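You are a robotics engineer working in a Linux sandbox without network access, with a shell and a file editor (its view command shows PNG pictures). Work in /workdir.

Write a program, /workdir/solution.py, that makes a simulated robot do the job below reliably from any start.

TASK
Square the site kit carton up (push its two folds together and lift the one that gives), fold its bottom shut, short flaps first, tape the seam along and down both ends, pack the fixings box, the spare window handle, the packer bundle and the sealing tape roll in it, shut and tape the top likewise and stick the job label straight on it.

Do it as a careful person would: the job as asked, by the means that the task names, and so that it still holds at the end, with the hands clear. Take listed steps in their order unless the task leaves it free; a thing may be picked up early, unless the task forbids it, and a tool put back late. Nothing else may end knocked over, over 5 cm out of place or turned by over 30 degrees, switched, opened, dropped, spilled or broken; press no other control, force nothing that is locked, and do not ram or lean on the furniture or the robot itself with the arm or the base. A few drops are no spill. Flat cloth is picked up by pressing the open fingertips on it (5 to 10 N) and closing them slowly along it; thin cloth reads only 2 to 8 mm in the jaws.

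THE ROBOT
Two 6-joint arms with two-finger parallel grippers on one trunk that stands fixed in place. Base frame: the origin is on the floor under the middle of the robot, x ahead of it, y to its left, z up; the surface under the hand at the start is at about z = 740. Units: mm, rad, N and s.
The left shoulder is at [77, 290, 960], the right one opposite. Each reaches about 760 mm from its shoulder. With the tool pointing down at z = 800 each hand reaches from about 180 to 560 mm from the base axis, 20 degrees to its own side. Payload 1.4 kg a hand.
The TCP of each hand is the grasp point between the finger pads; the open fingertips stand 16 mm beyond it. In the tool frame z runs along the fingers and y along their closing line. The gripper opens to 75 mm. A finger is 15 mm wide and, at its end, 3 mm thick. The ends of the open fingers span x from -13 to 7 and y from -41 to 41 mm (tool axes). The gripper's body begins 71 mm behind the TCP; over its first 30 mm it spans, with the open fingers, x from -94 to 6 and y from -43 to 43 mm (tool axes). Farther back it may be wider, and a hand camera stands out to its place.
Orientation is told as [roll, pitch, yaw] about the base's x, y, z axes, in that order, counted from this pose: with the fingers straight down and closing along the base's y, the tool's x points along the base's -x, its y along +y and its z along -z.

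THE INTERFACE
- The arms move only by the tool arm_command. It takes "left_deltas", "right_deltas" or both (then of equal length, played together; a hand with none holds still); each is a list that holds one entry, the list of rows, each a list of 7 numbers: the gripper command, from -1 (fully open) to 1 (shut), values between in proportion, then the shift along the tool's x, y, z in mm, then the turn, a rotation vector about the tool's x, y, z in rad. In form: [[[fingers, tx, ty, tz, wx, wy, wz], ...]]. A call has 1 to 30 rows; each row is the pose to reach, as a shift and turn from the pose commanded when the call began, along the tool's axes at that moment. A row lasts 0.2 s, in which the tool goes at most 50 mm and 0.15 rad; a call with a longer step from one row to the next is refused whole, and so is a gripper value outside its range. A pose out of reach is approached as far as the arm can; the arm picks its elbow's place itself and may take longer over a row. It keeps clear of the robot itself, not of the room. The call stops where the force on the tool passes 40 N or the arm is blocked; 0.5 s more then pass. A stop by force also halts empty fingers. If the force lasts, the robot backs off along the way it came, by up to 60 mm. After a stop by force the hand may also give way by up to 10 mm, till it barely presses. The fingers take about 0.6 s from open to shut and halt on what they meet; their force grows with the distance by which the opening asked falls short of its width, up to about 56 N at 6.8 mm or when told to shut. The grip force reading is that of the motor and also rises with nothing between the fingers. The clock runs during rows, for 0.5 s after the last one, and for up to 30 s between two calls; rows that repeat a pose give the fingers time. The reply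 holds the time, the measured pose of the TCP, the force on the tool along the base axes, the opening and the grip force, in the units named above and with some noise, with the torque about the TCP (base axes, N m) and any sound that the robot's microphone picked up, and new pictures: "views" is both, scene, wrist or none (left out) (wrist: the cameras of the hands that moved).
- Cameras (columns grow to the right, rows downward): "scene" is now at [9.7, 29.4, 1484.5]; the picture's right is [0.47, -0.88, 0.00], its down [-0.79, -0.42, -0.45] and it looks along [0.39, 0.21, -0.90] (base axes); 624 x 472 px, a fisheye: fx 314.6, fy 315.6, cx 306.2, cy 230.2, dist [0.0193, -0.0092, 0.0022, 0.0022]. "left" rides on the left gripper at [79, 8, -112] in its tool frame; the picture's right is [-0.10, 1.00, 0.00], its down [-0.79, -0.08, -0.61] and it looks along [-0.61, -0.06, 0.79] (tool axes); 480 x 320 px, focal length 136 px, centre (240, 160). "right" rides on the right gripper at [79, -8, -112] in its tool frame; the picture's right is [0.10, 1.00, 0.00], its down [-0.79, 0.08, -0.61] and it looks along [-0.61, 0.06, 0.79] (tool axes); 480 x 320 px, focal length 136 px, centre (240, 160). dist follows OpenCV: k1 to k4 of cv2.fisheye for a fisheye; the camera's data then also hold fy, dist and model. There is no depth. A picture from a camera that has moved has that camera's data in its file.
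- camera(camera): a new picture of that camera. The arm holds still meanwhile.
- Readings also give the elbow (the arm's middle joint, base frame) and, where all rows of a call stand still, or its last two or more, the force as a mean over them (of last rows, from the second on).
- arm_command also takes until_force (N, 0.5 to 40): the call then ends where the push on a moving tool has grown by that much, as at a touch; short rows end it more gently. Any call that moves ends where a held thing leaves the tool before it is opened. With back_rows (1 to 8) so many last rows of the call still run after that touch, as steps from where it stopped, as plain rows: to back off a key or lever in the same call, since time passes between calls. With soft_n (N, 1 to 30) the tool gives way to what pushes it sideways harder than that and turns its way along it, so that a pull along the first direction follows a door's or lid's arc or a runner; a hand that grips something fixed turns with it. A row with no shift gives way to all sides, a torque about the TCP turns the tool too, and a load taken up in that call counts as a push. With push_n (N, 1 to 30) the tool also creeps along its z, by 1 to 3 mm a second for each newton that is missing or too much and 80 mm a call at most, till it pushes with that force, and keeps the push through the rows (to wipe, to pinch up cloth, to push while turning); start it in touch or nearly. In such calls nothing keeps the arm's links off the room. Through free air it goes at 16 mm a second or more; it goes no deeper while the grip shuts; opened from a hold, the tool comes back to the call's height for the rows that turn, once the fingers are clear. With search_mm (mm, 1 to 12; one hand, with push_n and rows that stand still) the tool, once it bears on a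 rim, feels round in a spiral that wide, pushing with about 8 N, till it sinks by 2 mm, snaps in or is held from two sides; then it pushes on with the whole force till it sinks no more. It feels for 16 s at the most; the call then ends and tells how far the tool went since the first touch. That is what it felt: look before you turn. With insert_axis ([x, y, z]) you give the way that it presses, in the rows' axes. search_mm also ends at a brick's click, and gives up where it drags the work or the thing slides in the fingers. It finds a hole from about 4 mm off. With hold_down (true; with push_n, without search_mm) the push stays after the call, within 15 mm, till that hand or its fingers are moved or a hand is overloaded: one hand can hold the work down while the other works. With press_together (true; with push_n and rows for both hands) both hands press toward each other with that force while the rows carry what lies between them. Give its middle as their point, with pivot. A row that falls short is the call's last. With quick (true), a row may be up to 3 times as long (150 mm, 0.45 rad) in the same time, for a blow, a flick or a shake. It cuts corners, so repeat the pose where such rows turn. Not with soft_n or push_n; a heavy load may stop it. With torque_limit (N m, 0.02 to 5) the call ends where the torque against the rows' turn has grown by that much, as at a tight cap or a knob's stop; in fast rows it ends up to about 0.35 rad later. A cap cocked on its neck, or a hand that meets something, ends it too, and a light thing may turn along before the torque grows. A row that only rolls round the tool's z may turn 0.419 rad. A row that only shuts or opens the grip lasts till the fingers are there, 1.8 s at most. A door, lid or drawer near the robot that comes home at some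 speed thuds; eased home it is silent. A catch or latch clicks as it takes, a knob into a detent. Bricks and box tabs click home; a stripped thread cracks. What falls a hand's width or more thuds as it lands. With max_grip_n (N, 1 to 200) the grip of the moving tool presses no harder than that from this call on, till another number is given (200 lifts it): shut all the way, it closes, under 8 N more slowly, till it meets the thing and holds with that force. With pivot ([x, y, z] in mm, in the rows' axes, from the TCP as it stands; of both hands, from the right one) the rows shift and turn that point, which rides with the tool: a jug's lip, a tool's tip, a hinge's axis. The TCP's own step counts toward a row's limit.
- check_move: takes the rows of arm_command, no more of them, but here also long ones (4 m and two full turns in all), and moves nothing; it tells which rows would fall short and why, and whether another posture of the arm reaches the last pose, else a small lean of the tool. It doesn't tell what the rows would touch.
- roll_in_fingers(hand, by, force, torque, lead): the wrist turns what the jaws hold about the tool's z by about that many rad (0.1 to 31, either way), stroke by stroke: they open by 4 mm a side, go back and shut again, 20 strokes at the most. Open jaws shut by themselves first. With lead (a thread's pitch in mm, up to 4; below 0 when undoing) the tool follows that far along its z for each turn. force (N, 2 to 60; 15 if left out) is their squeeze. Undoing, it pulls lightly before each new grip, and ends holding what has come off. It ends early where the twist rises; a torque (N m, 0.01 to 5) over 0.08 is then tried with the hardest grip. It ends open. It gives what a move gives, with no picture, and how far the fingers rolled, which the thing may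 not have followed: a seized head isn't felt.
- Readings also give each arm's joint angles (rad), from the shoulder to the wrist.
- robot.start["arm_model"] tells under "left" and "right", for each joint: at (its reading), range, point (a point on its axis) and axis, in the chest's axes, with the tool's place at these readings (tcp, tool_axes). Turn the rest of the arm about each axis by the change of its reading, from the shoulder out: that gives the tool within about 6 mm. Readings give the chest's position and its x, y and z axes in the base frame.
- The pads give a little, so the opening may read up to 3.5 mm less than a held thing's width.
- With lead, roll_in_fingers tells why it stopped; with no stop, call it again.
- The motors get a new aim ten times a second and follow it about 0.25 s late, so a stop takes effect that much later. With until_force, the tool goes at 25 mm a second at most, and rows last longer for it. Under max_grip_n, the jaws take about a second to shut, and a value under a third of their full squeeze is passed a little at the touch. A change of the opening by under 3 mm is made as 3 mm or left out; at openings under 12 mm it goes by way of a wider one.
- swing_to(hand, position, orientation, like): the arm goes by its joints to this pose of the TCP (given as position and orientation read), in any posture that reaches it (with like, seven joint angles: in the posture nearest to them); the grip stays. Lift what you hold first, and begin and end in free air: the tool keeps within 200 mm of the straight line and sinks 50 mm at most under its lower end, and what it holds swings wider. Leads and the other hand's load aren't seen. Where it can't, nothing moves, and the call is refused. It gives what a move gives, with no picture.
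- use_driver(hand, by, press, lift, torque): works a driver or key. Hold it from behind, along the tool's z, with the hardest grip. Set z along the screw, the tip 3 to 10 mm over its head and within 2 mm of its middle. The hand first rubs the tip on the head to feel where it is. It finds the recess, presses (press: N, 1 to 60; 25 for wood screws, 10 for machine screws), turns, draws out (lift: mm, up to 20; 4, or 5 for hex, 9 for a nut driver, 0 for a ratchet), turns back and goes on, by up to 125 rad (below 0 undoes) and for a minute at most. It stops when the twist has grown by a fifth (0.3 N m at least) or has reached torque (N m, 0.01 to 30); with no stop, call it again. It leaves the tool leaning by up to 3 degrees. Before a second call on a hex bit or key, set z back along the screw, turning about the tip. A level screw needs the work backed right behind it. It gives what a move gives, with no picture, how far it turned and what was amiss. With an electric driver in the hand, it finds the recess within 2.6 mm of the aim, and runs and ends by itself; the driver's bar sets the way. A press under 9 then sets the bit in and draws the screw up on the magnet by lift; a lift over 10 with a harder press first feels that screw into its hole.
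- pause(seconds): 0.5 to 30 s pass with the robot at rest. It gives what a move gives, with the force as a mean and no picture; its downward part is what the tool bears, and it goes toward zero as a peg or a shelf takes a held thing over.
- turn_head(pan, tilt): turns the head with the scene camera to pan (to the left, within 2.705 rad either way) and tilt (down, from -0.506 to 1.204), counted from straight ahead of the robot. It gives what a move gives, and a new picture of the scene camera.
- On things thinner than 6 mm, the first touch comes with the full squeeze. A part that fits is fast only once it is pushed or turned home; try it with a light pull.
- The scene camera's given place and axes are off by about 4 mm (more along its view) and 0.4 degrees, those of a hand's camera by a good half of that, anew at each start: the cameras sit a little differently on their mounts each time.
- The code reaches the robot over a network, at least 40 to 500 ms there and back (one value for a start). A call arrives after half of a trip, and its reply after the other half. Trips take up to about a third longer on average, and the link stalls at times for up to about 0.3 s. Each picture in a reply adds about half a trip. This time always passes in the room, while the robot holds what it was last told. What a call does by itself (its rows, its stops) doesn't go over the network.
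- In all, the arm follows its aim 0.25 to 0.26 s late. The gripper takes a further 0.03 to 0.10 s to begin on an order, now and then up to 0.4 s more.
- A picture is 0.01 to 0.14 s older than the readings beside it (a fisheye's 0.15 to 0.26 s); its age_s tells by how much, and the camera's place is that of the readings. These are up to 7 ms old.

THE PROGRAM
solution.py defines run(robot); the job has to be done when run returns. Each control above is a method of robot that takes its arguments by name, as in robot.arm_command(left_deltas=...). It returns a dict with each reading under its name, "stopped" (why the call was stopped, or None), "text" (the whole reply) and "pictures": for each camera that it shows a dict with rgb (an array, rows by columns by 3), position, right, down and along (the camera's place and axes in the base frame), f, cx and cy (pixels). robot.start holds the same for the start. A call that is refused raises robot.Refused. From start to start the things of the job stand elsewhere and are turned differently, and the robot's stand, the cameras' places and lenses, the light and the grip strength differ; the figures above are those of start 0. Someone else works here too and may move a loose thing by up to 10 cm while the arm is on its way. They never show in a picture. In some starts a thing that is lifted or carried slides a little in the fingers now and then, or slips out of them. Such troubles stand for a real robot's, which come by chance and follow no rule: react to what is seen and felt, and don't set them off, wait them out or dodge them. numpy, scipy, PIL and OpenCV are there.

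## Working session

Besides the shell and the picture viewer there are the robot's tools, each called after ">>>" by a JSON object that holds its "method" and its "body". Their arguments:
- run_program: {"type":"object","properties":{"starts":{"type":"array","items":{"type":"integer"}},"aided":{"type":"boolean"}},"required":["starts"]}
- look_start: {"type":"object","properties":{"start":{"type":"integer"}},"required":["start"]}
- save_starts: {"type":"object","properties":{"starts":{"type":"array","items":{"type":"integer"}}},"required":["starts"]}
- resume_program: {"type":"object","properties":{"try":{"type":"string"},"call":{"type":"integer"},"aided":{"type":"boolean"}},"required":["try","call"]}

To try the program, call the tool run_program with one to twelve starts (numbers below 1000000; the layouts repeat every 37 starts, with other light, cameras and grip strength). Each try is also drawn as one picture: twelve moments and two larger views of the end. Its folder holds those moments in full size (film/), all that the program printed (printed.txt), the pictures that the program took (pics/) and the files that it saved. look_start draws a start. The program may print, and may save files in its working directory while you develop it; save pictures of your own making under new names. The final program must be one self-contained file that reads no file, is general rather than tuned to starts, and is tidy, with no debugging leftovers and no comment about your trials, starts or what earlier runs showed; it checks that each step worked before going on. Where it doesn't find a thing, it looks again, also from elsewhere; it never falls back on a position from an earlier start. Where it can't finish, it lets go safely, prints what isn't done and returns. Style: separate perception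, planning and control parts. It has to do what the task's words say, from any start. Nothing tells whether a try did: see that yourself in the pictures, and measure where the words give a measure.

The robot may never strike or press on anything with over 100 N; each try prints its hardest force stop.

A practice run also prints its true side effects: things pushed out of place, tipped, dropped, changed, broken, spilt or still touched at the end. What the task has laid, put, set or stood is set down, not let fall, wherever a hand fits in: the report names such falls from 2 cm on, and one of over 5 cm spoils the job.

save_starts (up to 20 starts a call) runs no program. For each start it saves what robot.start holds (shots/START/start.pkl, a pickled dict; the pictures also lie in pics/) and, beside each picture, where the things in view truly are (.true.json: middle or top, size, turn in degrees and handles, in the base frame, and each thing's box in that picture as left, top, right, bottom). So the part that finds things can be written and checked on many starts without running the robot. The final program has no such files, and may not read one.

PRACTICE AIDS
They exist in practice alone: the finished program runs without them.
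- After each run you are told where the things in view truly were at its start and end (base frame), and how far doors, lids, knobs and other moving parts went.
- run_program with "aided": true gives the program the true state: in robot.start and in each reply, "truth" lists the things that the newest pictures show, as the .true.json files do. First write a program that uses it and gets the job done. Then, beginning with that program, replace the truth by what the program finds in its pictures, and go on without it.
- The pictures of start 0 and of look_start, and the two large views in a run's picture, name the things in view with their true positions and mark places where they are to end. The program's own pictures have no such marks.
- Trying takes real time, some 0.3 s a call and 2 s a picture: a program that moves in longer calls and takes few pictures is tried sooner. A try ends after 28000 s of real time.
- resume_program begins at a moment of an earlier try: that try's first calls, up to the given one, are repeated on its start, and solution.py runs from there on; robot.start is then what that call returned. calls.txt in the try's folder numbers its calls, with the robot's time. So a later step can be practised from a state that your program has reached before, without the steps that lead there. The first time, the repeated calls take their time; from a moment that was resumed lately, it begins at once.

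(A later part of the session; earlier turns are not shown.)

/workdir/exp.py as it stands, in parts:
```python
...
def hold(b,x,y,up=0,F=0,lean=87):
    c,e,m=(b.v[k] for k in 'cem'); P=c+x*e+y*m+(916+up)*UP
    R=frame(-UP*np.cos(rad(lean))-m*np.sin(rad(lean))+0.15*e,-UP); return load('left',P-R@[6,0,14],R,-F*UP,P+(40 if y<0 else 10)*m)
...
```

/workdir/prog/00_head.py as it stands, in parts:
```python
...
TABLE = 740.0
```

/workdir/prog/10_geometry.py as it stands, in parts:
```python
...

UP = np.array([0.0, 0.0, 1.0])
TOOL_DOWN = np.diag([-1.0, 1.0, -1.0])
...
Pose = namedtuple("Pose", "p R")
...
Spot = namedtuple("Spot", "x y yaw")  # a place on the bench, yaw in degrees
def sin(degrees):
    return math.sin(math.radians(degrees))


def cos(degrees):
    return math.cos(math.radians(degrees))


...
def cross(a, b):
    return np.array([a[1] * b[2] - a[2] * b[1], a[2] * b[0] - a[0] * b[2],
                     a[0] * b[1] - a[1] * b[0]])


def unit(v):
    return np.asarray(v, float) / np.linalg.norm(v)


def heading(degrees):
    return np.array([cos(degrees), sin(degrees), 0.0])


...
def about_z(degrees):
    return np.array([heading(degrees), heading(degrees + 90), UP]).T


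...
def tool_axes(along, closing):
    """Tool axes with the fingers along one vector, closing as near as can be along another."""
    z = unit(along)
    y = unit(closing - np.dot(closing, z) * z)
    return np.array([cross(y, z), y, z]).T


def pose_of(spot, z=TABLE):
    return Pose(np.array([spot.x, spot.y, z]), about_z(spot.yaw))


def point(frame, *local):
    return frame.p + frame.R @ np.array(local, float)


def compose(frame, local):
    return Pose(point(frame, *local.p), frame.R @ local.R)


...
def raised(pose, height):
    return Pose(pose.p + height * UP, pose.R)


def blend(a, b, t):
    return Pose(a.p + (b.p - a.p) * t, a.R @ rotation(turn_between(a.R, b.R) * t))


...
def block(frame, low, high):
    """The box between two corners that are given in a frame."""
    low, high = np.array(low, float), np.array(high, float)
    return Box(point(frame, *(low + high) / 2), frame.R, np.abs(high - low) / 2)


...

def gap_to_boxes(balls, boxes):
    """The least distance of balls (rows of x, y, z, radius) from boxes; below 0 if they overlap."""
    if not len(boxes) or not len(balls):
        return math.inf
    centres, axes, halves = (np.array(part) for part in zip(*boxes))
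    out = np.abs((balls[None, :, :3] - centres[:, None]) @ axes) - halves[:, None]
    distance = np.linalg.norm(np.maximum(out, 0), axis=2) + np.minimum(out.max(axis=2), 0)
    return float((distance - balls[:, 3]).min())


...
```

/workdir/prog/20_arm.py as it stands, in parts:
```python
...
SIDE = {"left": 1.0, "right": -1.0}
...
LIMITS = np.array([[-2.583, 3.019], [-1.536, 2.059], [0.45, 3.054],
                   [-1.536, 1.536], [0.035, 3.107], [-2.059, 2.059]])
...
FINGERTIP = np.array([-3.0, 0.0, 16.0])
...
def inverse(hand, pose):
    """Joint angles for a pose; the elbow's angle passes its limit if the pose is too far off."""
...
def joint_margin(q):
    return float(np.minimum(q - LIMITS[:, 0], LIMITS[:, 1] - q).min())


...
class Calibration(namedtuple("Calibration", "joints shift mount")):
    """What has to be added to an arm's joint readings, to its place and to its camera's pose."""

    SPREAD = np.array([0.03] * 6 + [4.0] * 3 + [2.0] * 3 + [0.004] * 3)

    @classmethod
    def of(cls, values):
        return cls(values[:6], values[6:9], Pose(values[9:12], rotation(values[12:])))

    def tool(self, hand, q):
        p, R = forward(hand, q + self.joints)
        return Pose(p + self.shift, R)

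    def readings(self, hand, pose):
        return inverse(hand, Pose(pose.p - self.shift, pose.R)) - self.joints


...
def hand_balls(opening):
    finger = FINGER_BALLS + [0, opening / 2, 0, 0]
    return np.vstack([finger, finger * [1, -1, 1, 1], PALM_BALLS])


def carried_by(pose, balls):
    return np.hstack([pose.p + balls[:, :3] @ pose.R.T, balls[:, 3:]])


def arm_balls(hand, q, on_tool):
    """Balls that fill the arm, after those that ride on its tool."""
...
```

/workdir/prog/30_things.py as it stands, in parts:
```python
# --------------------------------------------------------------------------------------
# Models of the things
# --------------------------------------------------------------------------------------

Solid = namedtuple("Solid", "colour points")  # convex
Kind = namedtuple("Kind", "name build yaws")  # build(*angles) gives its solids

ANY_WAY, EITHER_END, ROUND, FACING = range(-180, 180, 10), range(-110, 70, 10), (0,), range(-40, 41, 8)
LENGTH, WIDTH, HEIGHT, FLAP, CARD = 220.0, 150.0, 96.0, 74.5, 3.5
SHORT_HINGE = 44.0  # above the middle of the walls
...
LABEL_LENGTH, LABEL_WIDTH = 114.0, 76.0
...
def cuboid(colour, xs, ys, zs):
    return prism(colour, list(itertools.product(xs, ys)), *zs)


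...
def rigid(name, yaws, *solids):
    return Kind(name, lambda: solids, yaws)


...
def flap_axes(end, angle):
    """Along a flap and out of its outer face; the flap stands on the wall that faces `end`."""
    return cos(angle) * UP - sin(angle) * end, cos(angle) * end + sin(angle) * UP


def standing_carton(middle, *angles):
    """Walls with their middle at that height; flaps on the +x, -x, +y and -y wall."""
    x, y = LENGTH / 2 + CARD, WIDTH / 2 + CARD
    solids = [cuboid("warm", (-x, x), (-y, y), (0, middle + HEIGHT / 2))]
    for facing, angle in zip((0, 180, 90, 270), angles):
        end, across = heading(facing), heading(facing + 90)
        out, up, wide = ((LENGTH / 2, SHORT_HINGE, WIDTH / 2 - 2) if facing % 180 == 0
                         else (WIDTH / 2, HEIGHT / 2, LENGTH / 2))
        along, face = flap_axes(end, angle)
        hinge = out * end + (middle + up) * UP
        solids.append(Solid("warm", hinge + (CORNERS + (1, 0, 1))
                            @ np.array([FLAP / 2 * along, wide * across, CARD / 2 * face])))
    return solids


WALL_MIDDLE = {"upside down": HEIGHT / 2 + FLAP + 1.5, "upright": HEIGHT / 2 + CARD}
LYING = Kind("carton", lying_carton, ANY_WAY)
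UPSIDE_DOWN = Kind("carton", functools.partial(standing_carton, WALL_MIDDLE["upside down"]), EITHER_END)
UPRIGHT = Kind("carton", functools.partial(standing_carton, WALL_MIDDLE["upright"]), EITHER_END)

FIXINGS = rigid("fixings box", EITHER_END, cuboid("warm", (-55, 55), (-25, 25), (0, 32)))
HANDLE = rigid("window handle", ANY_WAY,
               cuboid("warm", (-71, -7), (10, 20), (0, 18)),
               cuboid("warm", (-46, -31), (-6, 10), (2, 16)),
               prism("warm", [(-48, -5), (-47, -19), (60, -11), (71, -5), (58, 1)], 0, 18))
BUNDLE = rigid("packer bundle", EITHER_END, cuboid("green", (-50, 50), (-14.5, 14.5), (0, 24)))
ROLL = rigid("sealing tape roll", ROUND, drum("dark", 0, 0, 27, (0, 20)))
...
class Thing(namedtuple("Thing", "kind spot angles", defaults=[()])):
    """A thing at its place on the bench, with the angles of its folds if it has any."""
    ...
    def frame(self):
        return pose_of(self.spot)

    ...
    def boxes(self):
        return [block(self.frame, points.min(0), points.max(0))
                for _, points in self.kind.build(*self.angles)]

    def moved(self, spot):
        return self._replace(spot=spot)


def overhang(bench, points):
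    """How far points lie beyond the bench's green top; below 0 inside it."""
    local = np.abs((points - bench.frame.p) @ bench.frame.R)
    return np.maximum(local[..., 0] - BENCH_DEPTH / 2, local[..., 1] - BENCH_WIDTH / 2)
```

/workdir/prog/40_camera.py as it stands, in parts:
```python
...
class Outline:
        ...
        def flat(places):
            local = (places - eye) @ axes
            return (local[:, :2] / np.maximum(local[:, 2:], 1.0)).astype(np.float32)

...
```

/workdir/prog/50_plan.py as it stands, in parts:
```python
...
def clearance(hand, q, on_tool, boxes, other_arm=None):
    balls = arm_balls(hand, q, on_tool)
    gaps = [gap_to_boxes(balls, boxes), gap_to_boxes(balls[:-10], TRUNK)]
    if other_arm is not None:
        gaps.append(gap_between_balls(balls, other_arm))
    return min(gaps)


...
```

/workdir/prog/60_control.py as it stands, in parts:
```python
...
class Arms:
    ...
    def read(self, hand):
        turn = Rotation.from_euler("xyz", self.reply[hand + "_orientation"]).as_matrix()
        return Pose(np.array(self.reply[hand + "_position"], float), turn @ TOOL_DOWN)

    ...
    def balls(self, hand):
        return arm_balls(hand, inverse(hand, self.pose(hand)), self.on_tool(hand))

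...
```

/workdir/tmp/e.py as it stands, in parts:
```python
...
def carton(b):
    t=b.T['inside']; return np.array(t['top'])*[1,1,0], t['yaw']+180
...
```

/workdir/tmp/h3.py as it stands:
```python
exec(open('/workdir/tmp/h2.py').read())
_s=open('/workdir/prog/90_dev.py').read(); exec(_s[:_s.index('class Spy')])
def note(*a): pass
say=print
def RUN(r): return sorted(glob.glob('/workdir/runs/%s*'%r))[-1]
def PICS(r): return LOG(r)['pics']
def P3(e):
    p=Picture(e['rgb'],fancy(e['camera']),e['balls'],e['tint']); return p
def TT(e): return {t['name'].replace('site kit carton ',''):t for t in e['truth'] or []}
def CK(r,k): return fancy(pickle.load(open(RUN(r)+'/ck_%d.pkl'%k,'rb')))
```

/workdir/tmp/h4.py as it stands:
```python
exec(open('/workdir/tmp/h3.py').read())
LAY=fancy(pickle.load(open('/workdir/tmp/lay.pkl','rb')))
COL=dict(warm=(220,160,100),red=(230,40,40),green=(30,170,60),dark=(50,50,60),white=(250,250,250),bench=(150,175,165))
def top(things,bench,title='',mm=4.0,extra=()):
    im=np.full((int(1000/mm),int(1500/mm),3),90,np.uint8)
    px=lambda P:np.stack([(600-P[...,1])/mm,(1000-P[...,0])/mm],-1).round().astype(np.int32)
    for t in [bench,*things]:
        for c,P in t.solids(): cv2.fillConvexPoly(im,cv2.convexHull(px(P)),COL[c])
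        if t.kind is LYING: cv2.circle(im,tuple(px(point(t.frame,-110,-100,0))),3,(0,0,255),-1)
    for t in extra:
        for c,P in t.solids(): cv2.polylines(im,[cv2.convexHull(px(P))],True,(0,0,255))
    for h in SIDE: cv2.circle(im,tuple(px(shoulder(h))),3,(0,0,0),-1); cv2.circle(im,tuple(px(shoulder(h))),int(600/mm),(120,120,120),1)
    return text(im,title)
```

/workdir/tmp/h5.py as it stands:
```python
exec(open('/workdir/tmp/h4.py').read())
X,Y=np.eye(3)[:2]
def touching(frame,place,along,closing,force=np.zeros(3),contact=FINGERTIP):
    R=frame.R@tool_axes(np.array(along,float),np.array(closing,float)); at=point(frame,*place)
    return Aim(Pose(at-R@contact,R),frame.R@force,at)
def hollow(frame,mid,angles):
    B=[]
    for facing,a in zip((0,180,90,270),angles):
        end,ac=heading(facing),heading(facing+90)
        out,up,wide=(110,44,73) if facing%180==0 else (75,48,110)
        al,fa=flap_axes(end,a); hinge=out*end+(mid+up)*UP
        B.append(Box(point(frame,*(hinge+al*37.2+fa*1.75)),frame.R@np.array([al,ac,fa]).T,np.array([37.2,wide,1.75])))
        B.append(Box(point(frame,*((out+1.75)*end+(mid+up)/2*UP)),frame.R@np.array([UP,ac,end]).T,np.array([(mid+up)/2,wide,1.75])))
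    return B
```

View /workdir/tmp/m.png

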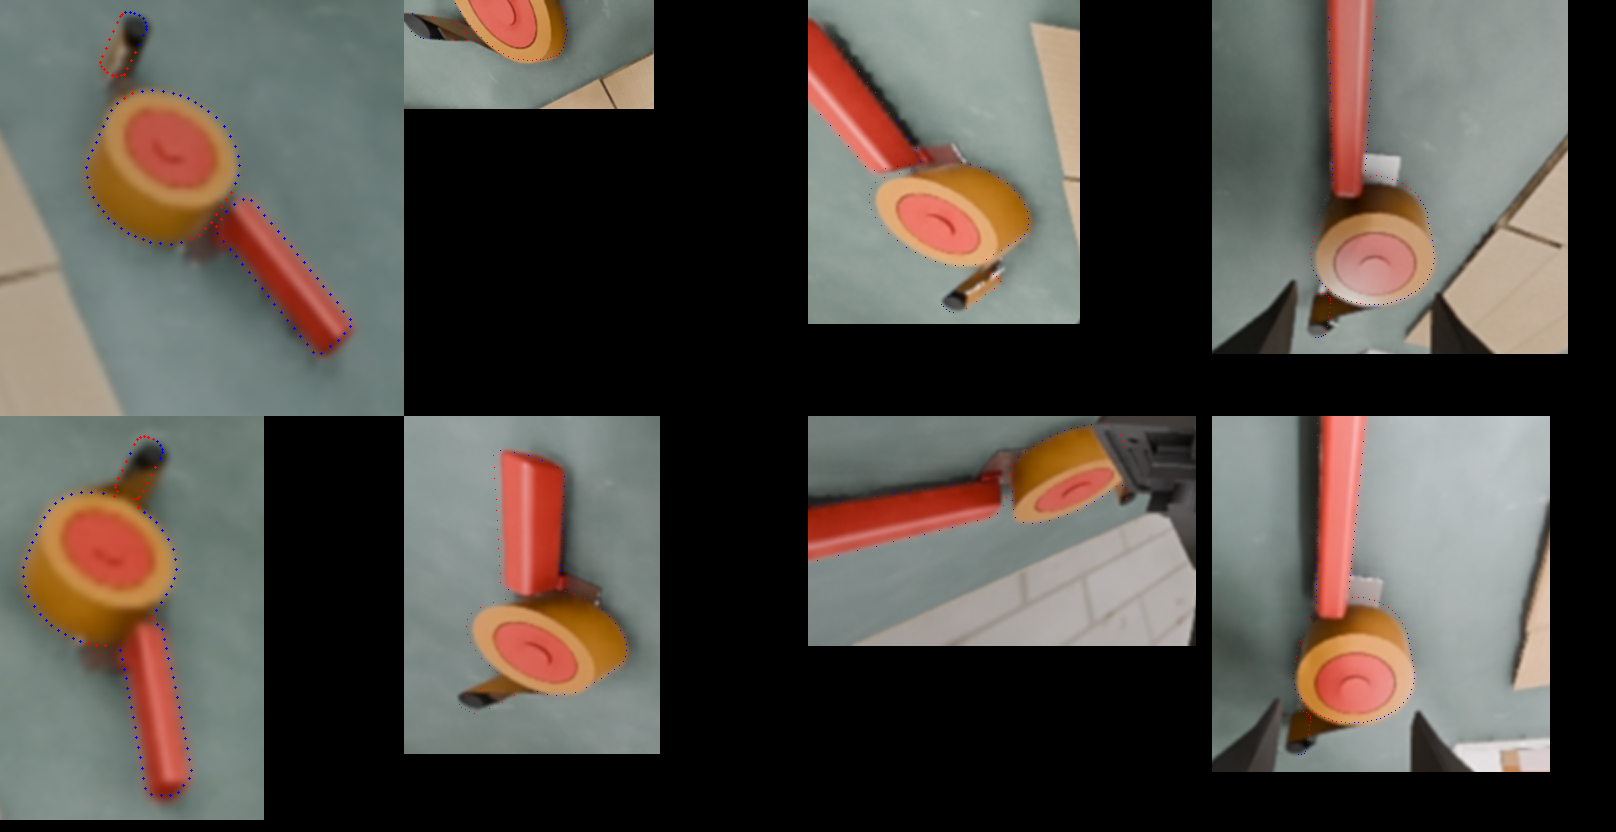

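```bash
cd /workdir && python3 - <<'E'
import re
def sub(f,a,b):
    s=open(f).read(); assert a in s,(f,a); open(f,'w').write(s.replace(a,b))
sub('prog/10_geometry.py','UP = np.array([0.0, 0.0, 1.0])','X, Y, UP = np.eye(3)')
sub('prog/10_geometry.py','''def gap_to_boxes(''','''def fill(box, radius):
    """Balls (rows of x, y, z, radius) that fill a box."""
    radius = min(radius, max(box.half.min(), 8.0))
    ways = [np.linspace(-half, half, math.ceil(half / radius) + 1)
            for half in np.maximum(box.half - radius, 0)]
    centres = box.centre + np.array(list(itertools.product(*ways))) @ box.axes.T
    return np.hstack([centres, np.full((len(centres), 1), radius)])


def gap_to_boxes(''')
sub('prog/10_geometry.py','of balls (rows of x, y, z, radius) from boxes','of balls from boxes')
sub('prog/10_geometry.py','''def pose_of(''','''def leaning(x, y):
    """Downwards, tilted by so many degrees towards x and towards y."""
    return unit([sin(x) / cos(x), sin(y) / cos(y), -1.0])


def pose_of(''')
sub('prog/20_arm.py','[4.0] * 3 + [2.0] * 3','[6.0, 5.0, 3.0] + [2.0] * 3')
sub('prog/20_arm.py','\n\n\n\nBASE','\n\nBASE')
sub('prog/30_things.py','''WALL_MIDDLE = {"upside down": HEIGHT / 2 + FLAP + 1.5, "upright": HEIGHT / 2 + CARD}
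LYING = Kind("carton", lying_carton, ANY_WAY)
UPSIDE_DOWN = Kind("carton", functools.partial(standing_carton, WALL_MIDDLE["upside down"]), EITHER_END)
UPRIGHT = Kind("carton", functools.partial(standing_carton, WALL_MIDDLE["upright"]), EITHER_END)
''','''TO_FLAP_EDGES, TO_SHUT_FACE = HEIGHT / 2 + FLAP + 1.5, HEIGHT / 2 + CARD  # from the walls' middle
TO_END, TO_SIDE = LENGTH / 2 + CARD, WIDTH / 2 + CARD
LYING = Kind("carton", lying_carton, ANY_WAY)
UPSIDE_DOWN = Kind("carton", functools.partial(standing_carton, TO_FLAP_EDGES), EITHER_END)
ON_END = rigid("carton", range(-90, 90, 10),
               cuboid("warm", (-TO_FLAP_EDGES, TO_SHUT_FACE), (-TO_SIDE, TO_SIDE), (0, 2 * TO_END)))
UPRIGHT = Kind("carton", functools.partial(standing_carton, TO_SHUT_FACE), EITHER_END)
WALL_MIDDLE = {UPSIDE_DOWN: TO_FLAP_EDGES, UPRIGHT: TO_SHUT_FACE}
OPEN, SHUT = (0.0,) * 4, (90.0,) * 4
''')
sub('prog/30_things.py','''    x, y = LENGTH / 2 + CARD, WIDTH / 2 + CARD
    solids = [cuboid("warm", (-x, x), (-y, y), (0, middle + HEIGHT / 2))]''','''    solids = [cuboid("warm", (-TO_END, TO_END), (-TO_SIDE, TO_SIDE), (0, middle + HEIGHT / 2))]''')
sub('prog/30_things.py','''    def moved(self''','''    def balls(self):
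        return np.vstack([fill(box, 25.0) for box in self.boxes()])

    def moved(self''')
sub('prog/30_things.py','''def overhang(''','''def rim(carton):
    """The frame in the middle of a standing carton, at the height of its long flaps' hinges."""
    return pose_of(carton.spot, TABLE + WALL_MIDDLE[carton.kind] + HEIGHT / 2)


def open_walls(carton):
    """The walls of the upright carton with their open flaps, as boxes."""
    top = TO_SHUT_FACE + TO_FLAP_EDGES
    return [block(carton.frame, s * np.array(low), s * np.array(high) + top * UP) for s in (-1, 1)
            for low, high in (((LENGTH / 2, -TO_SIDE, 0), (TO_END, TO_SIDE, 0)),
                              ((-TO_END, WIDTH / 2, 0), (TO_END, TO_SIDE, 0)))]


def overhang(''')
sub('prog/50_plan.py','''# --------------------------------------------------------------------------------------
# Planning
# --------------------------------------------------------------------------------------

Aim = namedtuple("Aim", "pose force at", defaults=[np.zeros(3), None])  # pushing with force at a point

''','''# --------------------------------------------------------------------------------------
# Planning: free ways, places and grasps
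# --------------------------------------------------------------------------------------
''')
E
cat > prog/45_moves.py <<'E'
# --------------------------------------------------------------------------------------
# Planning: how the hands work on the things
# --------------------------------------------------------------------------------------

NO_FORCE = np.zeros(3)
Aim = namedtuple("Aim", "pose force at", defaults=[NO_FORCE, None])  # pushing with a force at a point


def touching(frame, place, along, closing, force=NO_FORCE, contact=FINGERTIP):
    """The aim that brings a point of the tool to a place; all but that point are in the frame."""
    R, at = frame.R @ tool_axes(along, closing), point(frame, *place)
    return Aim(Pose(at - R @ contact, R), frame.R @ force, at)


def both(aim, values):
    """A path for each hand, with one aim for each of the values."""
    return {hand: [aim(hand, value) for value in values] for hand in SIDE}


# Squaring up: the left fingertips stop the fold that stays, the right ones lift the other.

FLAT_FOLDS = {"left": -LENGTH / 2 * X, "right": (LENGTH / 2 + WIDTH) * X}


def at_fold(hand, frame, place, push=0.0, down=0.0):
    s = SIDE[hand]
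    return touching(frame, place, leaning(35 if s > 0 else -12, 6), -X, (s * push, 0, -down))


def opening_up(hand, frame, start, angle):
    """The aim when the walls stand at an angle; start is where the fingertips met their fold."""
    def by_angle(*pairs):
        return np.interp(angle, pairs[::2], pairs[1::2])

    wall, normal = np.array([cos(angle), 0, sin(angle)]), np.array([-sin(angle), 0, cos(angle)])
    force = by_angle(0, 1, 55, 4) * normal - by_angle(0, 18, 10, 16, 30, 9, 60, 6, 105, 5, 145, 2) * wall
    if hand == "right":
        return touching(frame, start + WIDTH * (wall - X),
                        leaning(by_angle(30, -12, 100, 25), by_angle(30, 6, 100, 24)), -X, force,
                        FINGERTIP + by_angle(20, 0, 70, 20) * np.array([0, 0.42, -1]))
    return touching(frame, start + max(angle - 100, 0) * np.array([-4, 0, 2.5]),
                    leaning(by_angle(40, 35, 90, 50), 7), -X,
                    (-force[0], 0, -4) if angle <= 100 else NO_FORCE)


# Turning over and carrying: the carton hangs between the two shut grippers' tips and swings
# about them. A pivot is a frame between the tips, with its y axis towards the left hand.

Hold = namedtuple("Hold", "start end half lift pitches")


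def clamping(hand, pivot, half, pitch, squeeze=0.0, bear=0.0):
    s = SIDE[hand]
    return touching(pivot, s * half * Y, (cos(pitch), -s, -sin(pitch)), Y, (0, -s * squeeze, bear))


def swinging(hand, hold, share, squeeze=0.0, weight=0.0):
    """The aim at a share of the way from lifting the carton to setting it down."""
    top = hold.end.p[2] + hold.lift
    pivot = blend(hold.start, hold.end, np.interp(share, (0.1, 0.75), (0, 1)))
    risen = 0.5 if hold.pitches[0] != hold.pitches[1] else 0.15
    pivot.p[2] = np.interp(share, (0, risen, 0.75, 1), (hold.start.p[2], top, top, hold.end.p[2]))
    return clamping(hand, pivot, hold.half, np.interp(share, (0.1, 0.7), hold.pitches), squeeze,
                    np.interp(share, (0, 0.1, 0.9, 1), (0, weight / 2, weight / 2, -1)))


def nearing(hand, hold, side=0):
    """From clear above down to beside the carton, at the start (0) or at the end (1) of a hold."""
    pivot, pitch = hold[side], hold.pitches[side]
    return [clamping(hand, raised(pivot, up), hold.half + out, min(pitch, most))
            for up, out, most in ((45, 55, 90), (0, 30, 180))]


def pivot_in(thing, place, turn=0.0):
    return compose(thing.frame, Pose(np.array(place, float), about_z(turn)))


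def standing_up(lying, spot):
    """Holds the squared carton by its ends, off its middle towards the bottom flaps."""
    angle, lever = lying.angles[0], 35.0
    return Hold(pivot_in(lying, (WIDTH / 2 * cos(angle), -lever, CARD + WIDTH / 2 * sin(angle)), 90),
                pose_of(spot._replace(yaw=spot.yaw + 90), TABLE + TO_FLAP_EDGES + lever),
                TO_END, 32.0, (50, 115))


BALANCE = 12.0  # from the walls' middle towards the open flaps, once the bottom is shut


def tipping_on_end(carton, spot):
    return Hold(pivot_in(carton, (-70, 0, TO_FLAP_EDGES - BALANCE)),
                pivot_in(Thing(ON_END, spot), (-BALANCE, 0, TO_END + 70)), TO_SIDE, 41.0, (50, 115))


def tipping_upright(carton, spot):
    lever = BALANCE + 32
    return Hold(pivot_in(carton, (-lever, 0, TO_END)), pose_of(spot, TABLE + TO_SHUT_FACE + lever),
                TO_SIDE, 68.0, (50, 115))


def carrying(carton, spot, by_ends, pitch):
    place, turn = (0, 0, WALL_MIDDLE[carton.kind] + 25), 90 if by_ends else 0
    return Hold(pivot_in(carton, place, turn), pivot_in(carton.moved(spot), place, turn),
                TO_END if by_ends else TO_SIDE, 10.0, (pitch, pitch))


# Folding the flaps, both of a pair at once so that the pushes cancel out.

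def on_short_flap(hand, carton, angle, push=0.0, gap=0.0, further=0.0):
    end = -SIDE[hand] * X
    along, face = flap_axes(end, angle)
    place = (LENGTH / 2 * end + (SHORT_HINGE - HEIGHT / 2) * UP + (CARD + 1.5 + gap) * face
             + (np.interp(angle, (45, 120), (58, 44)) + further) * along)
    share = min(angle / 135, 1)
    if hand == "left":
        return touching(rim(carton), place, leaning(40 - 23 * share, 0), X, -push * face)
    return touching(rim(carton), place, leaning(-12 * share, 30 - 8 * share), -X, -push * face)


def on_long_flap(hand, carton, out, up, tilt, push=0.0, down=0.0):
    s = SIDE[hand]
    return touching(rim(carton), (-20, s * out, up + 2), leaning(28, -s * tilt), Y, (0, -s * push, -down))


LONG_FLAP_START = ((115, 100, 25), (115, 52, 25))
LONG_FLAP_FOLD = ((78, 52, 15, 2), (65, 52, 15, 6), (25, 52, 28, 4), (26, 30, 35, 2, 4), (22, 6, 35, 0, 4))
LONG_FLAP_END = ((28, 30, 35), (40, 62, 35), (110, 85, 35))


def holding_down(carton, x, y, up=0.0, down=0.0):
    """The flat side of the left gripper on the long flaps, with its tip at x, y."""
    along = unit([0.15, -sin(82), -cos(82)])
    aim = touching(rim(carton), (x, y, CARD + up), along, cross(along, -UP), -down * UP, (6, 0, 14))
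    return aim._replace(at=aim.at + (40 if y < 0 else 10) * carton.frame.R[:, 1])


# Taping: the gun's roller runs up the far end, along the seam and down the near end.

Grasp = namedtuple("Grasp", "pose width")  # the tool's pose in the thing's frame

ROLLER, ROLLER_RADIUS = np.array([141.5, -50.5, 29.0]), 12.0
TAPING_GRASP = Grasp(Pose(np.array([-55.0, -16.5, 26.0]), tool_axes(leaning(15, 0), -Y)), 23.0)


def with_roller(carton, place, slope, force=NO_FORCE):
    """The roller's middle at a place in the rim's frame, the handle at a slope above the seam."""
    nose = np.array([cos(slope), 0, -sin(slope)])
    gun = np.array([nose, cross(-Y, nose), -Y]).T
    tool = compose(Pose(np.array(place, float) - gun @ ROLLER, gun), TAPING_GRASP.pose)
    return Aim(compose(rim(carton), tool), rim(carton).R @ force, point(rim(carton), *place))


def seam_slope(x):
    return float(np.interp(x, (-55, 78), (43, 84)))


# Packing and labelling.

PLACES = {FIXINGS: (0, -17, 0), HANDLE: (8, 38, 0), BUNDLE: (0, 28, 18), ROLL: (0, -12, 32)}
FLOOR = 2 * CARD + 0.5


def label_pinch(frame, turn, roll, x=0.0, up=0.0, tilt=10.0, hold=0.0):
    """The jaws above and below the near edge of a label whose middle is the frame's origin."""
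    along = cos(tilt) * heading(turn) - sin(tilt) * UP
    return touching(frame, (x - LABEL_LENGTH / 2, hold, up), along, roll * UP, contact=np.zeros(3))
E
cat >> prog/50_plan.py <<'E'


def merit(paths, boxes=(), on_tool=hand_balls(0.0)):
    """1 or more if the hands follow their paths with ease, 0 or less if they can't."""
    postures = [(hand, inverse(hand, aim.pose)) for hand, path in paths.items() for aim in path]
    ease = min(joint_margin(q) for _, q in postures) / 0.15
    if ease <= 0:
        return ease
    return min(ease, *(clearance(hand, q, on_tool, boxes) / 25 for hand, q in postures))


def swept(paths, on_tool=hand_balls(0.0)):
    return np.vstack([arm_balls(hand, inverse(hand, aim.pose), on_tool)
                      for hand, path in paths.items() for aim in path])


def joined(*parts):
    return {hand: [aim for paths in parts for aim in paths.get(hand, ())] for hand in SIDE}


def squaring_paths(flat):
    return both(lambda hand, angle: opening_up(hand, flat.frame, FLAT_FOLDS[hand] - 10 * SIDE[hand] * X,
                                               angle), (0, 30, 60, 100, 120, 143))


def hold_paths(hold):
    return {hand: nearing(hand, hold) + nearing(hand, hold, 1)
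            + [swinging(hand, hold, share) for share in (0, 0.3, 0.5, 0.7, 1)] for hand in SIDE}


def shutting_paths(carton):
    return joined(both(lambda hand, angle: on_short_flap(hand, carton, angle, gap=25 * (angle == 0)),
                       (0, 70, 138)),
                  both(lambda hand, way: on_long_flap(hand, carton, *way),
                       (*LONG_FLAP_START, LONG_FLAP_FOLD[1], LONG_FLAP_FOLD[-1])),
                  {"left": [holding_down(carton, *way) for way in ((20, 80, 75), (20, -25), (10, 50))]})


def taping_paths(carton):
    end, top = TO_END + ROLLER_RADIUS, CARD + ROLLER_RADIUS
    return {"right": [with_roller(carton, (x, y, z), slope) for x, y, z, slope in (
        (end + 25, 0, top + 15, 85), (end + 25, 0, top - 60, 88), (78, 0, top, 84), (0, 0, top, 60),
        (-55, 0, top, 43), (-end - 20, 0, top, 43), (-end, 0, top - 60, 43), (-end, 0, top - 60, 62))]}
E
cat > tmp/a.py <<'E'
exec(open('/workdir/tmp/h4.py').read())
def jm(paths): return min(joint_margin(inverse(h,a.pose)) for h,p in paths.items() for a in p)
ys=range(160,-241,-40)
for yaw in (-15,-25,-35):
    print('yaw',yaw,'y',list(ys))
    for x in (460,420,380,340):
        o='%d '%x
        for f in (lambda W:min(jm(shutting_paths(Thing(k,W,OPEN))) for k in WALL_MIDDLE), lambda W:min(jm(taping_paths(Thing(k,W,OPEN))) for k in WALL_MIDDLE),
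                  lambda W:max(min(jm(hold_paths(tipping_on_end(Thing(UPSIDE_DOWN,W,SHUT),M))),jm(hold_paths(tipping_upright(Thing(ON_END,M),W)))) for M in [Spot(W.x+d,W.y*k,a) for d in (0,40) for k in (1,.5) for a in (yaw,0)])):
            o+=' '.join('%3d'%(100*max(-.99,f(Spot(x,y,yaw)))) for y in ys)+' | '
        print(o)
E
python3 tmp/a.py
```

```text
yaw -15 y [160, 120, 80, 40, 0, -40, -80, -120, -160, -200, -240]
460 -99 -99 -94 -56 -49 -44 -41 -38 -37 -41 -59 | -50 -43 -37 -33 -30 -29 -30 -34 -40 -50 -62 | -62 -58 -54 -49 -49 -51 -55 -59 -66 -73 -82 | 
420 -97 -82 -60 -39 -32 -27 -23 -21 -20 -34 -51 | -34 -27 -21   8  20  16   3  -5 -25 -36 -48 | -64 -59 -55 -49 -43 -36 -35 -40 -47 -55 -64 | 
380 -81 -68 -48 -23  10  16  23  26  22 -27 -45 | -20  26  44  45  30  16   4  -4  -6 -34 -95 | -35 -28 -22 -17 -13 -11 -11 -21 -28 -37 -46 | 
340 -77 -65 -43   7  11  18  27  35  33 -22 -40 |  43  61  62  48  33  19   7   0  -2 -17 -99 | -17 -11  -5   0   0  -6  -7  -5   0  -6 -29 | 
yaw -25 y [160, 120, 80, 40, 0, -40, -80, -120, -160, -200, -240]
460 -99 -99 -99 -99 -87 -55 -29 -27 -26 -33 -47 | -32 -25 -19  15  26  30  25  12  -8 -26 -36 | -69 -68 -68 -69 -71 -75 -79 -85 -91 -99 -99 | 
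420 -99 -99 -99 -99 -85 -31  10  13  19 -22 -40 |   3  32  48  58  53  38  23   9  -1  -7 -24 | -68 -65 -61 -56 -52 -55 -60 -66 -73 -81 -90 | 
380 -99 -96 -87 -73 -46   8  11  16  22  14 -33 |  49  65  76  66  52  38  23  10   0  -5  -9 | -69 -66 -62 -57 -51 -45 -41 -47 -54 -63 -73 | 
340 -87 -80 -71 -56 -24  10  13  19  25  26 -28 |  75  73  72  65  50  37  26  15   5   1 -19 | -34 -29 -26 -23 -21 -22 -32 -30 -36 -45 -56 | 
yaw -35 y [160, 120, 80, 40, 0, -40, -80, -120, -160, -200, -240]
460 -99 -99 -99 -99 -99 -99 -86 -71 -68 -61 -59 |  12  36  51  60  66  63  48  33  19   6  -3 | -83 -83 -85 -87 -91 -95 -99 -99 -99 -99 -99 | 
420 -99 -99 -99 -99 -99 -99 -81 -50 -43 -37 -44 |  52  68  76  76  72  58  44  30  16   4  -4 | -71 -69 -66 -67 -71 -76 -82 -89 -97 -99 -99 | 
380 -99 -99 -99 -99 -99 -98 -72 -32   1 -20 -30 |  50  68  67  67  66  54  41  29  17   5  -2 | -72 -70 -66 -62 -58 -57 -63 -71 -79 -88 -98 | 
340 -99 -99 -96 -90 -82 -67 -32  10  12  16  -1 |  44  60  59  57  56  53  40  29  20  11   6 | -63 -60 -57 -63 -58 -53 -47 -52 -61 -71 -81 | 
```

```bash
cd /workdir && cat >> tmp/h4.py <<'E'
def jm(paths): return min(joint_margin(inverse(h,a.pose)) for h,p in paths.items() for a in p)
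def show(name,paths):
    for h,p in paths.items():
        o=''
        for a in p:
            q=inverse(h,a.pose); m=np.r_[q-LIMITS[:,0],LIMITS[:,1]-q]; k=m.argmin(); o+=' %3d%s'%(100*m[k],'%d%s'%(k%6+1,'-+'[k//6]) and ('/%d%s'%(k%6+1,'-+'[k//6]) if m[k]<.2 else ''))
        print('%-8s %s'%(name,h[0]),o)
E
cat > tmp/a.py <<'E'
exec(open('/workdir/tmp/h4.py').read())
for W in (Spot(400,40,-25),Spot(460,-40,-25)):
    print(W)
    for k in WALL_MIDDLE: show('shut',shutting_paths(Thing(k,W,OPEN)))
    for k in WALL_MIDDLE: show('tape',taping_paths(Thing(k,W,OPEN)))
    M=Spot(W.x+20,0,0); show('t1',hold_paths(tipping_on_end(Thing(UPSIDE_DOWN,W,SHUT),M))); show('t2',hold_paths(tipping_upright(Thing(ON_END,M),W)))
E
python3 tmp/a.py
```

```text
Spot(x=400, y=40, yaw=-25)
shut     l   70  89  86  43  63  73  94 -86/4+  10/5- -36/6-
shut     r   -5/3-  43  29  67  86  61 102
shut     l   47  81  87  72  91 101  94 -60/4+  10/5- -36/6-
shut     r   50  71  54  96  81  89  91
tape     r   72  74  90 104  90  86  83  86
tape     r   77  74  90  80  70  84  69  68
t1       l   53  54  41   7/4+  56  69  24  -6/4+  14/4+
t1       r   27  26  41   7/4+  37  69  84  10/4+  14/4+
t2       l   57  50 -18/4+ -49/4+  52  78  26 -56/4+ -46/4+
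t2       r   57  50  65  71  52  78  88  71  73
Spot(x=460, y=-40, yaw=-25)
shut     l   99  83  72  36  58  63  87 -55/4+  16/5-  10/5-
shut     r  -32/3-  23 -22/3-  73  92  72 104
shut     l   81  90  91  68  85  91 100 -42/4+  16/5-  10/5-
shut     r    4/3-  56  23  96  81 100  89
tape     r   30  57  69 100  71  75  55  69
tape     r   59  57  69  75  50  54  40  48
t1       l   58  61  24 -36/4+  64  69   5/4+ -39/4+ -30/4+
t1       r   26  22  24 -36/4+  32  83  66 -35/4+ -30/4+
t2       l   81  75 -46/3- -75/3-  77  79 -12/3- -70/3- -71/3-
t2       r   81  75  84  66  77  91  81  66  66
```

```bash
cd /workdir
python3 - <<'E'
def sub(f,a,b):
    s=open(f).read(); assert a in s,(f,a); open(f,'w').write(s.replace(a,b))
f='/workdir/prog/45_moves.py'
s=open(f).read()
a=s.index('def holding_down'); b=s.index('# Taping:')
s=s[:a]+'''def astride_seam(carton, up=0.0, down=0.0):
    """The left hand's open fingertips, one on each long flap."""
    return touching(rim(carton), (0, 0, CARD + up), leaning(45, 0), Y, -down * UP, (5, 0, 16))


def beside_seam(carton, up=0.0, down=0.0):
    return touching(rim(carton), (0, 52, CARD + up), leaning(10, -50), Y, -down * UP)


'''+s[b:]
s=s.replace('def standing_up(lying, spot):','def standing_up(lying, spot, pitch):').replace('TO_END, 32.0, (50, 115))','TO_END, 32.0, (pitch, pitch + 65))')
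s=s.replace('def tipping_on_end(carton, spot):','def tipping_on_end(carton, spot, pitch):').replace('TO_SIDE, 41.0, (50, 115))','\n                TO_SIDE, 41.0, (pitch, pitch + 65))').replace(', \n',',\n')
s=s.replace('def tipping_upright(carton, spot):','def tipping_upright(carton, spot, pitch):').replace('TO_SIDE, 68.0, (50, 115))','TO_SIDE, 68.0, (pitch, pitch + 65))')
a=s.index('def on_short_flap'); b=s.index('def on_long_flap')
s=s[:a]+'''def on_short_flap(hand, carton, style, angle, push=0.0, gap=0.0, further=0.0):
    """The style is the tool's tilt inwards, its lean to the side and its roll, each first and last."""
    s = SIDE[hand]
    tilt, lean, roll = (np.interp(angle, (0, 135), pair) for pair in np.reshape(style, (3, 2)))
    along, face = flap_axes(-s * X, angle)
    place = (-s * LENGTH / 2 * X + (SHORT_HINGE - HEIGHT / 2) * UP + (CARD + 1.5 + gap) * face
             + (np.interp(angle, (45, 120), (58, 44)) + further) * along)
    return touching(rim(carton), place, leaning(s * tilt, lean), heading(roll), -push * face)


'''+s[b:]
open(f,'w').write(s)
E
cat > tmp/a.py <<'E'
exec(open('/workdir/tmp/h5.py').read().split('\n',1)[0]); exec(open('/workdir/tmp/h5.py').read()[open('/workdir/tmp/h5.py').read().index('def hollow'):])
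HB=hand_balls(0); ys=range(120,-201,-40)
def clear(h,st):
    c=1e9;g=1e9; t=Thing(UPSIDE_DOWN,Spot(400,-50,-45),OPEN)
    for a in (0,50,100,138):
        bl=carried_by(on_short_flap(h,t,st,a).pose,HB); c=min(c,gap_to_boxes(bl[np.r_[7:10,17:len(bl)]],hollow(t.frame,124,(a,a,0,0)))); g=min(g,(-SIDE[h]*(bl[:,:3]-t.frame.p)@t.frame.R[:,0]-bl[:,3]).min())
    return round(c),round(g)
def m(h,st,W,k): t=Thing(k,W,OPEN); return jm({h:[on_short_flap(h,t,st,a,gap=20*(a==0)) for a in (0,70,138)]})
for h,styles in (('left',[(40,17,0,0,0,0),(40,17,0,0,90,90),(30,15,15,15,0,0)]),('right',[(30,15,10,10,180,180),(0,12,30,22,180,180),(0,10,35,24,180,225),(0,0,35,24,180,180),(-5,0,40,24,200,225),(0,-10,35,10,180,200)])):
  for st in styles:
    print(h,st,clear(h,st))
    for x in (460,420,360):
        print('  %d '%x+' | '.join(' '.join('%3d'%(100*max(-.99,m(h,st,Spot(x,y,yaw),k))) for y in ys[::2]) for k,yaw in ((UPSIDE_DOWN,-90),(UPSIDE_DOWN,-60),(UPSIDE_DOWN,-25),(UPRIGHT,-35),(UPRIGHT,-25))))
E
python3 tmp/a.py
```

```text
left (40, 17, 0, 0, 0, 0) (-16, 58)
  460 -97 -99 -77 -53 -34 | -52 -17   8  25  37 |  59  77  72  52 -30 |  31  48  69  80  27 |  37  56  83  77 -21
  420 -96 -99 -73 -48 -29 | -53 -12  15  32  44 |  56  73  76  58 -22 |  27  40  63  87  51 |  30  50  77  82  23
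  360 -94 -99 -66 -38 -18 | -58  -1  29  46  55 |  53  70  78  63  25 |  19  32  56  87  72 |  25  45  74  87  50
left (40, 17, 0, 0, 90, 90) (18, 14)
  460   4  23  38  -9 -44 |  66  70  63  48 -31 |  78  76  65  43 -36 |  57  66  84  71 -23 |  53  67  90  65 -27
  420  11  31  48  38 -30 |  64  76  71  59  -7 |  70  80  70  52 -26 |  46  55  74  82  26 |  43  58  82  77   7
  360  15  38  58  56  26 |  56  78  79  69  49 |  63  76  75  60  20 |  33  43  63  90  60 |  34  49  74  85  49
left (30, 15, 15, 15, 0, 0) (-26, 50)
  460 -92 -95 -71 -52 -37 | -43 -14   6  21  32 |  62  67  49   1 -52 |  35  57  71  62 -30 |  58  79  73  37 -44
  420 -90 -94 -67 -46 -31 | -41  -7  15  30  40 |  68  66  50  21 -45 |  40  62  79  66 -22 |  51  77  75  47 -37
  360 -85 -90 -58 -36 -21 | -34   8  32  45  53 |  49  52  47  24 -38 |  34  56  85  68  21 |  46  73  74  51 -29
right (30, 15, 10, 10, 180, 180) (2, 51)
  460  21  47  38  25   7 | -59 -49 -45 -45 -51 | -99 -99 -99 -95 -93 | -98 -85 -76 -71 -72 | -99 -99 -90 -84 -82
  420  52  56  46  32  15 | -42 -32 -31 -40 -48 | -99 -95 -83 -76 -74 | -81 -67 -57 -52 -53 | -99 -83 -72 -64 -62
  360  66  64  52  37  20 |   0   8   2  -8 -24 | -85 -69 -57 -56 -62 | -55 -39 -33 -41 -48 | -74 -57 -44 -44 -50
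right (0, 12, 30, 22, 180, 180) (1, 33)
  460  34  64  73  77  77 | -19  58  64  63  58 | -57 -41 -30 -25 -25 | -35  13  52  59  52 | -46 -27  14  34  33
  420  53  67  74  78  78 |  43  68  71  70  64 | -42 -25  21  28  19 |  -2  60  74  73  64 | -30  33  59  59  50
  360  56  66  72  75  75 |  67  75  77  74  67 | -20  48  51  46  36 |  66  88  89  85  75 |  42  75  79  74  64
right (0, 10, 35, 24, 180, 225) (3, -1)
  460  35  70  82  88  90 |  26  72  80  78  71 | -47 -32 -22  -2 -20 | -20  48  69  60  41 | -34  -1  40  43  24
  420  55  74  85  90  90 |  58  80  86  83  75 | -32  11  45  40  24 |  48  80  81  63  41 |   1  55  63  45  24
  360  61  76  82  80  74 |  77  87  90  86  77 |  34  64  63  49  25 |  89 103  88  67  42 |  68  87  70  49  25
right (0, 0, 35, 24, 180, 180) (-1, 19)
  460  26  63  77  85  89 |  18  71  80  78  71 | -47 -32 -22  -2 -20 | -22  48  69  74  63 | -34  -1  40  50  43
  420  46  67  80  87  90 |  54  78  86  83  75 | -32  11  45  40  28 |  42  80  90  84  73 |   1  55  75  70  58
  360  52  69  79  85  78 |  73  85  90  86  77 |  34  64  63  56  43 |  83 103 102  95  83 |  68  91  91  83  70
right (-5, 0, 40, 24, 200, 225) (-4, -19)
  460   7  62  79  89  95 |  27  76  86  91  90 | -30  20  49  49  31 |  23  75  83  67  48 | -13  57  66  49  31
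  420  40  66  81  90  94 |  59  84  93  97  92 |  18  61  70  52  32 |  60  99  87  69  49 |  47  84  70  52  32
  360  46  67  79  81  75 |  77  90  97  93  86 |  69  83  77  57  33 |  94 109  94  74  51 |  86  92  77  57  33
right (0, -10, 35, 10, 180, 200) (-2, -9)
  460 -46 -20  31  46  56 | -49 -24  38  53  62 | -55 -32 -22  -2 -20 | -44  -3  64  74  63 | -46 -20  40  50  43
  420 -33  19  41  54  63 | -36  27  50  62  69 | -41  11  45  40  28 | -31  49  77  84  73 | -32  45  75  70  58
  360   1  33  49  60  68 |   0  44  60  70  76 | -23  50  63  56  43 |  27  73  90  95  83 |  22  74  90  83  70
```

```bash
cd /workdir && cat > tmp/a.py <<'E'
exec(open('/workdir/tmp/h4.py').read()); exec(open('/workdir/tmp/h5.py').read()[open('/workdir/tmp/h5.py').read().index('def hollow'):])
HB=hand_balls(0)
def clear(h,st,y):
    c=[];g=1e9; t=Thing(UPSIDE_DOWN,Spot(400,-50,-45),OPEN)
    for a in (0,30,60,90,115,138):
        P=on_short_flap(h,t,st,a).pose; bl=carried_by(Pose(P.p+y*t.frame.R[:,1],P.R),HB); B=hollow(t.frame,124,(a,a,0,0)); c.append((round(gap_to_boxes(bl[np.r_[7:10,17:len(bl)]],B[:4])),round(gap_to_boxes(bl,B[4:])))); g=min(g,(-SIDE[h]*(bl[:,:3]-t.frame.p)@t.frame.R[:,0]-bl[:,3]).min())
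    return c,round(g)
print(clear('left',(40,17,0,0,90,90),0))
for st in ((0,10,35,24,180,225),(5,12,35,24,180,215),(5,12,32,22,180,180)):
    for y in (-15,0,12,24): print(st,y,clear('right',st,y))
E
python3 tmp/a.py
```

```text
([(32, 63), (38, 57), (44, 47), (42, 35), (32, 32), (18, 32)], 14)
(0, 10, 35, 24, 180, 225) -15 ([(20, 30), (24, 28), (31, 20), (40, 0), (33, -6), (17, -6)], -1)
(0, 10, 35, 24, 180, 225) 0 ([(20, 42), (24, 40), (31, 30), (40, 13), (33, 4), (17, 3)], -1)
(0, 10, 35, 24, 180, 225) 12 ([(20, 52), (24, 51), (31, 38), (40, 17), (33, 1), (17, 9)], -1)
(0, 10, 35, 24, 180, 225) 24 ([(20, 48), (24, 45), (31, 32), (40, 11), (33, 5), (17, 11)], -1)
(5, 12, 35, 24, 180, 215) -15 ([(20, 30), (25, 28), (32, 20), (40, 3), (31, -3), (14, -7)], 9)
(5, 12, 35, 24, 180, 215) 0 ([(20, 42), (25, 41), (32, 31), (40, 15), (31, 4), (14, 2)], 9)
(5, 12, 35, 24, 180, 215) 12 ([(20, 52), (25, 51), (32, 39), (40, 16), (31, -1), (14, 7)], 9)
(5, 12, 35, 24, 180, 215) 24 ([(20, 48), (25, 45), (32, 32), (40, 10), (31, 3), (14, 7)], 9)
(5, 12, 32, 22, 180, 180) -15 ([(22, 33), (26, 32), (35, 25), (40, 14), (28, 9), (10, -5)], 32)
(5, 12, 32, 22, 180, 180) 0 ([(22, 45), (26, 44), (35, 38), (40, 24), (28, 8), (10, 1)], 32)
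(5, 12, 32, 22, 180, 180) 12 ([(22, 55), (26, 53), (35, 41), (40, 20), (28, 3), (10, -7)], 32)
(5, 12, 32, 22, 180, 180) 24 ([(22, 47), (26, 43), (35, 30), (40, 14), (28, 3), (10, 0)], 32)
```

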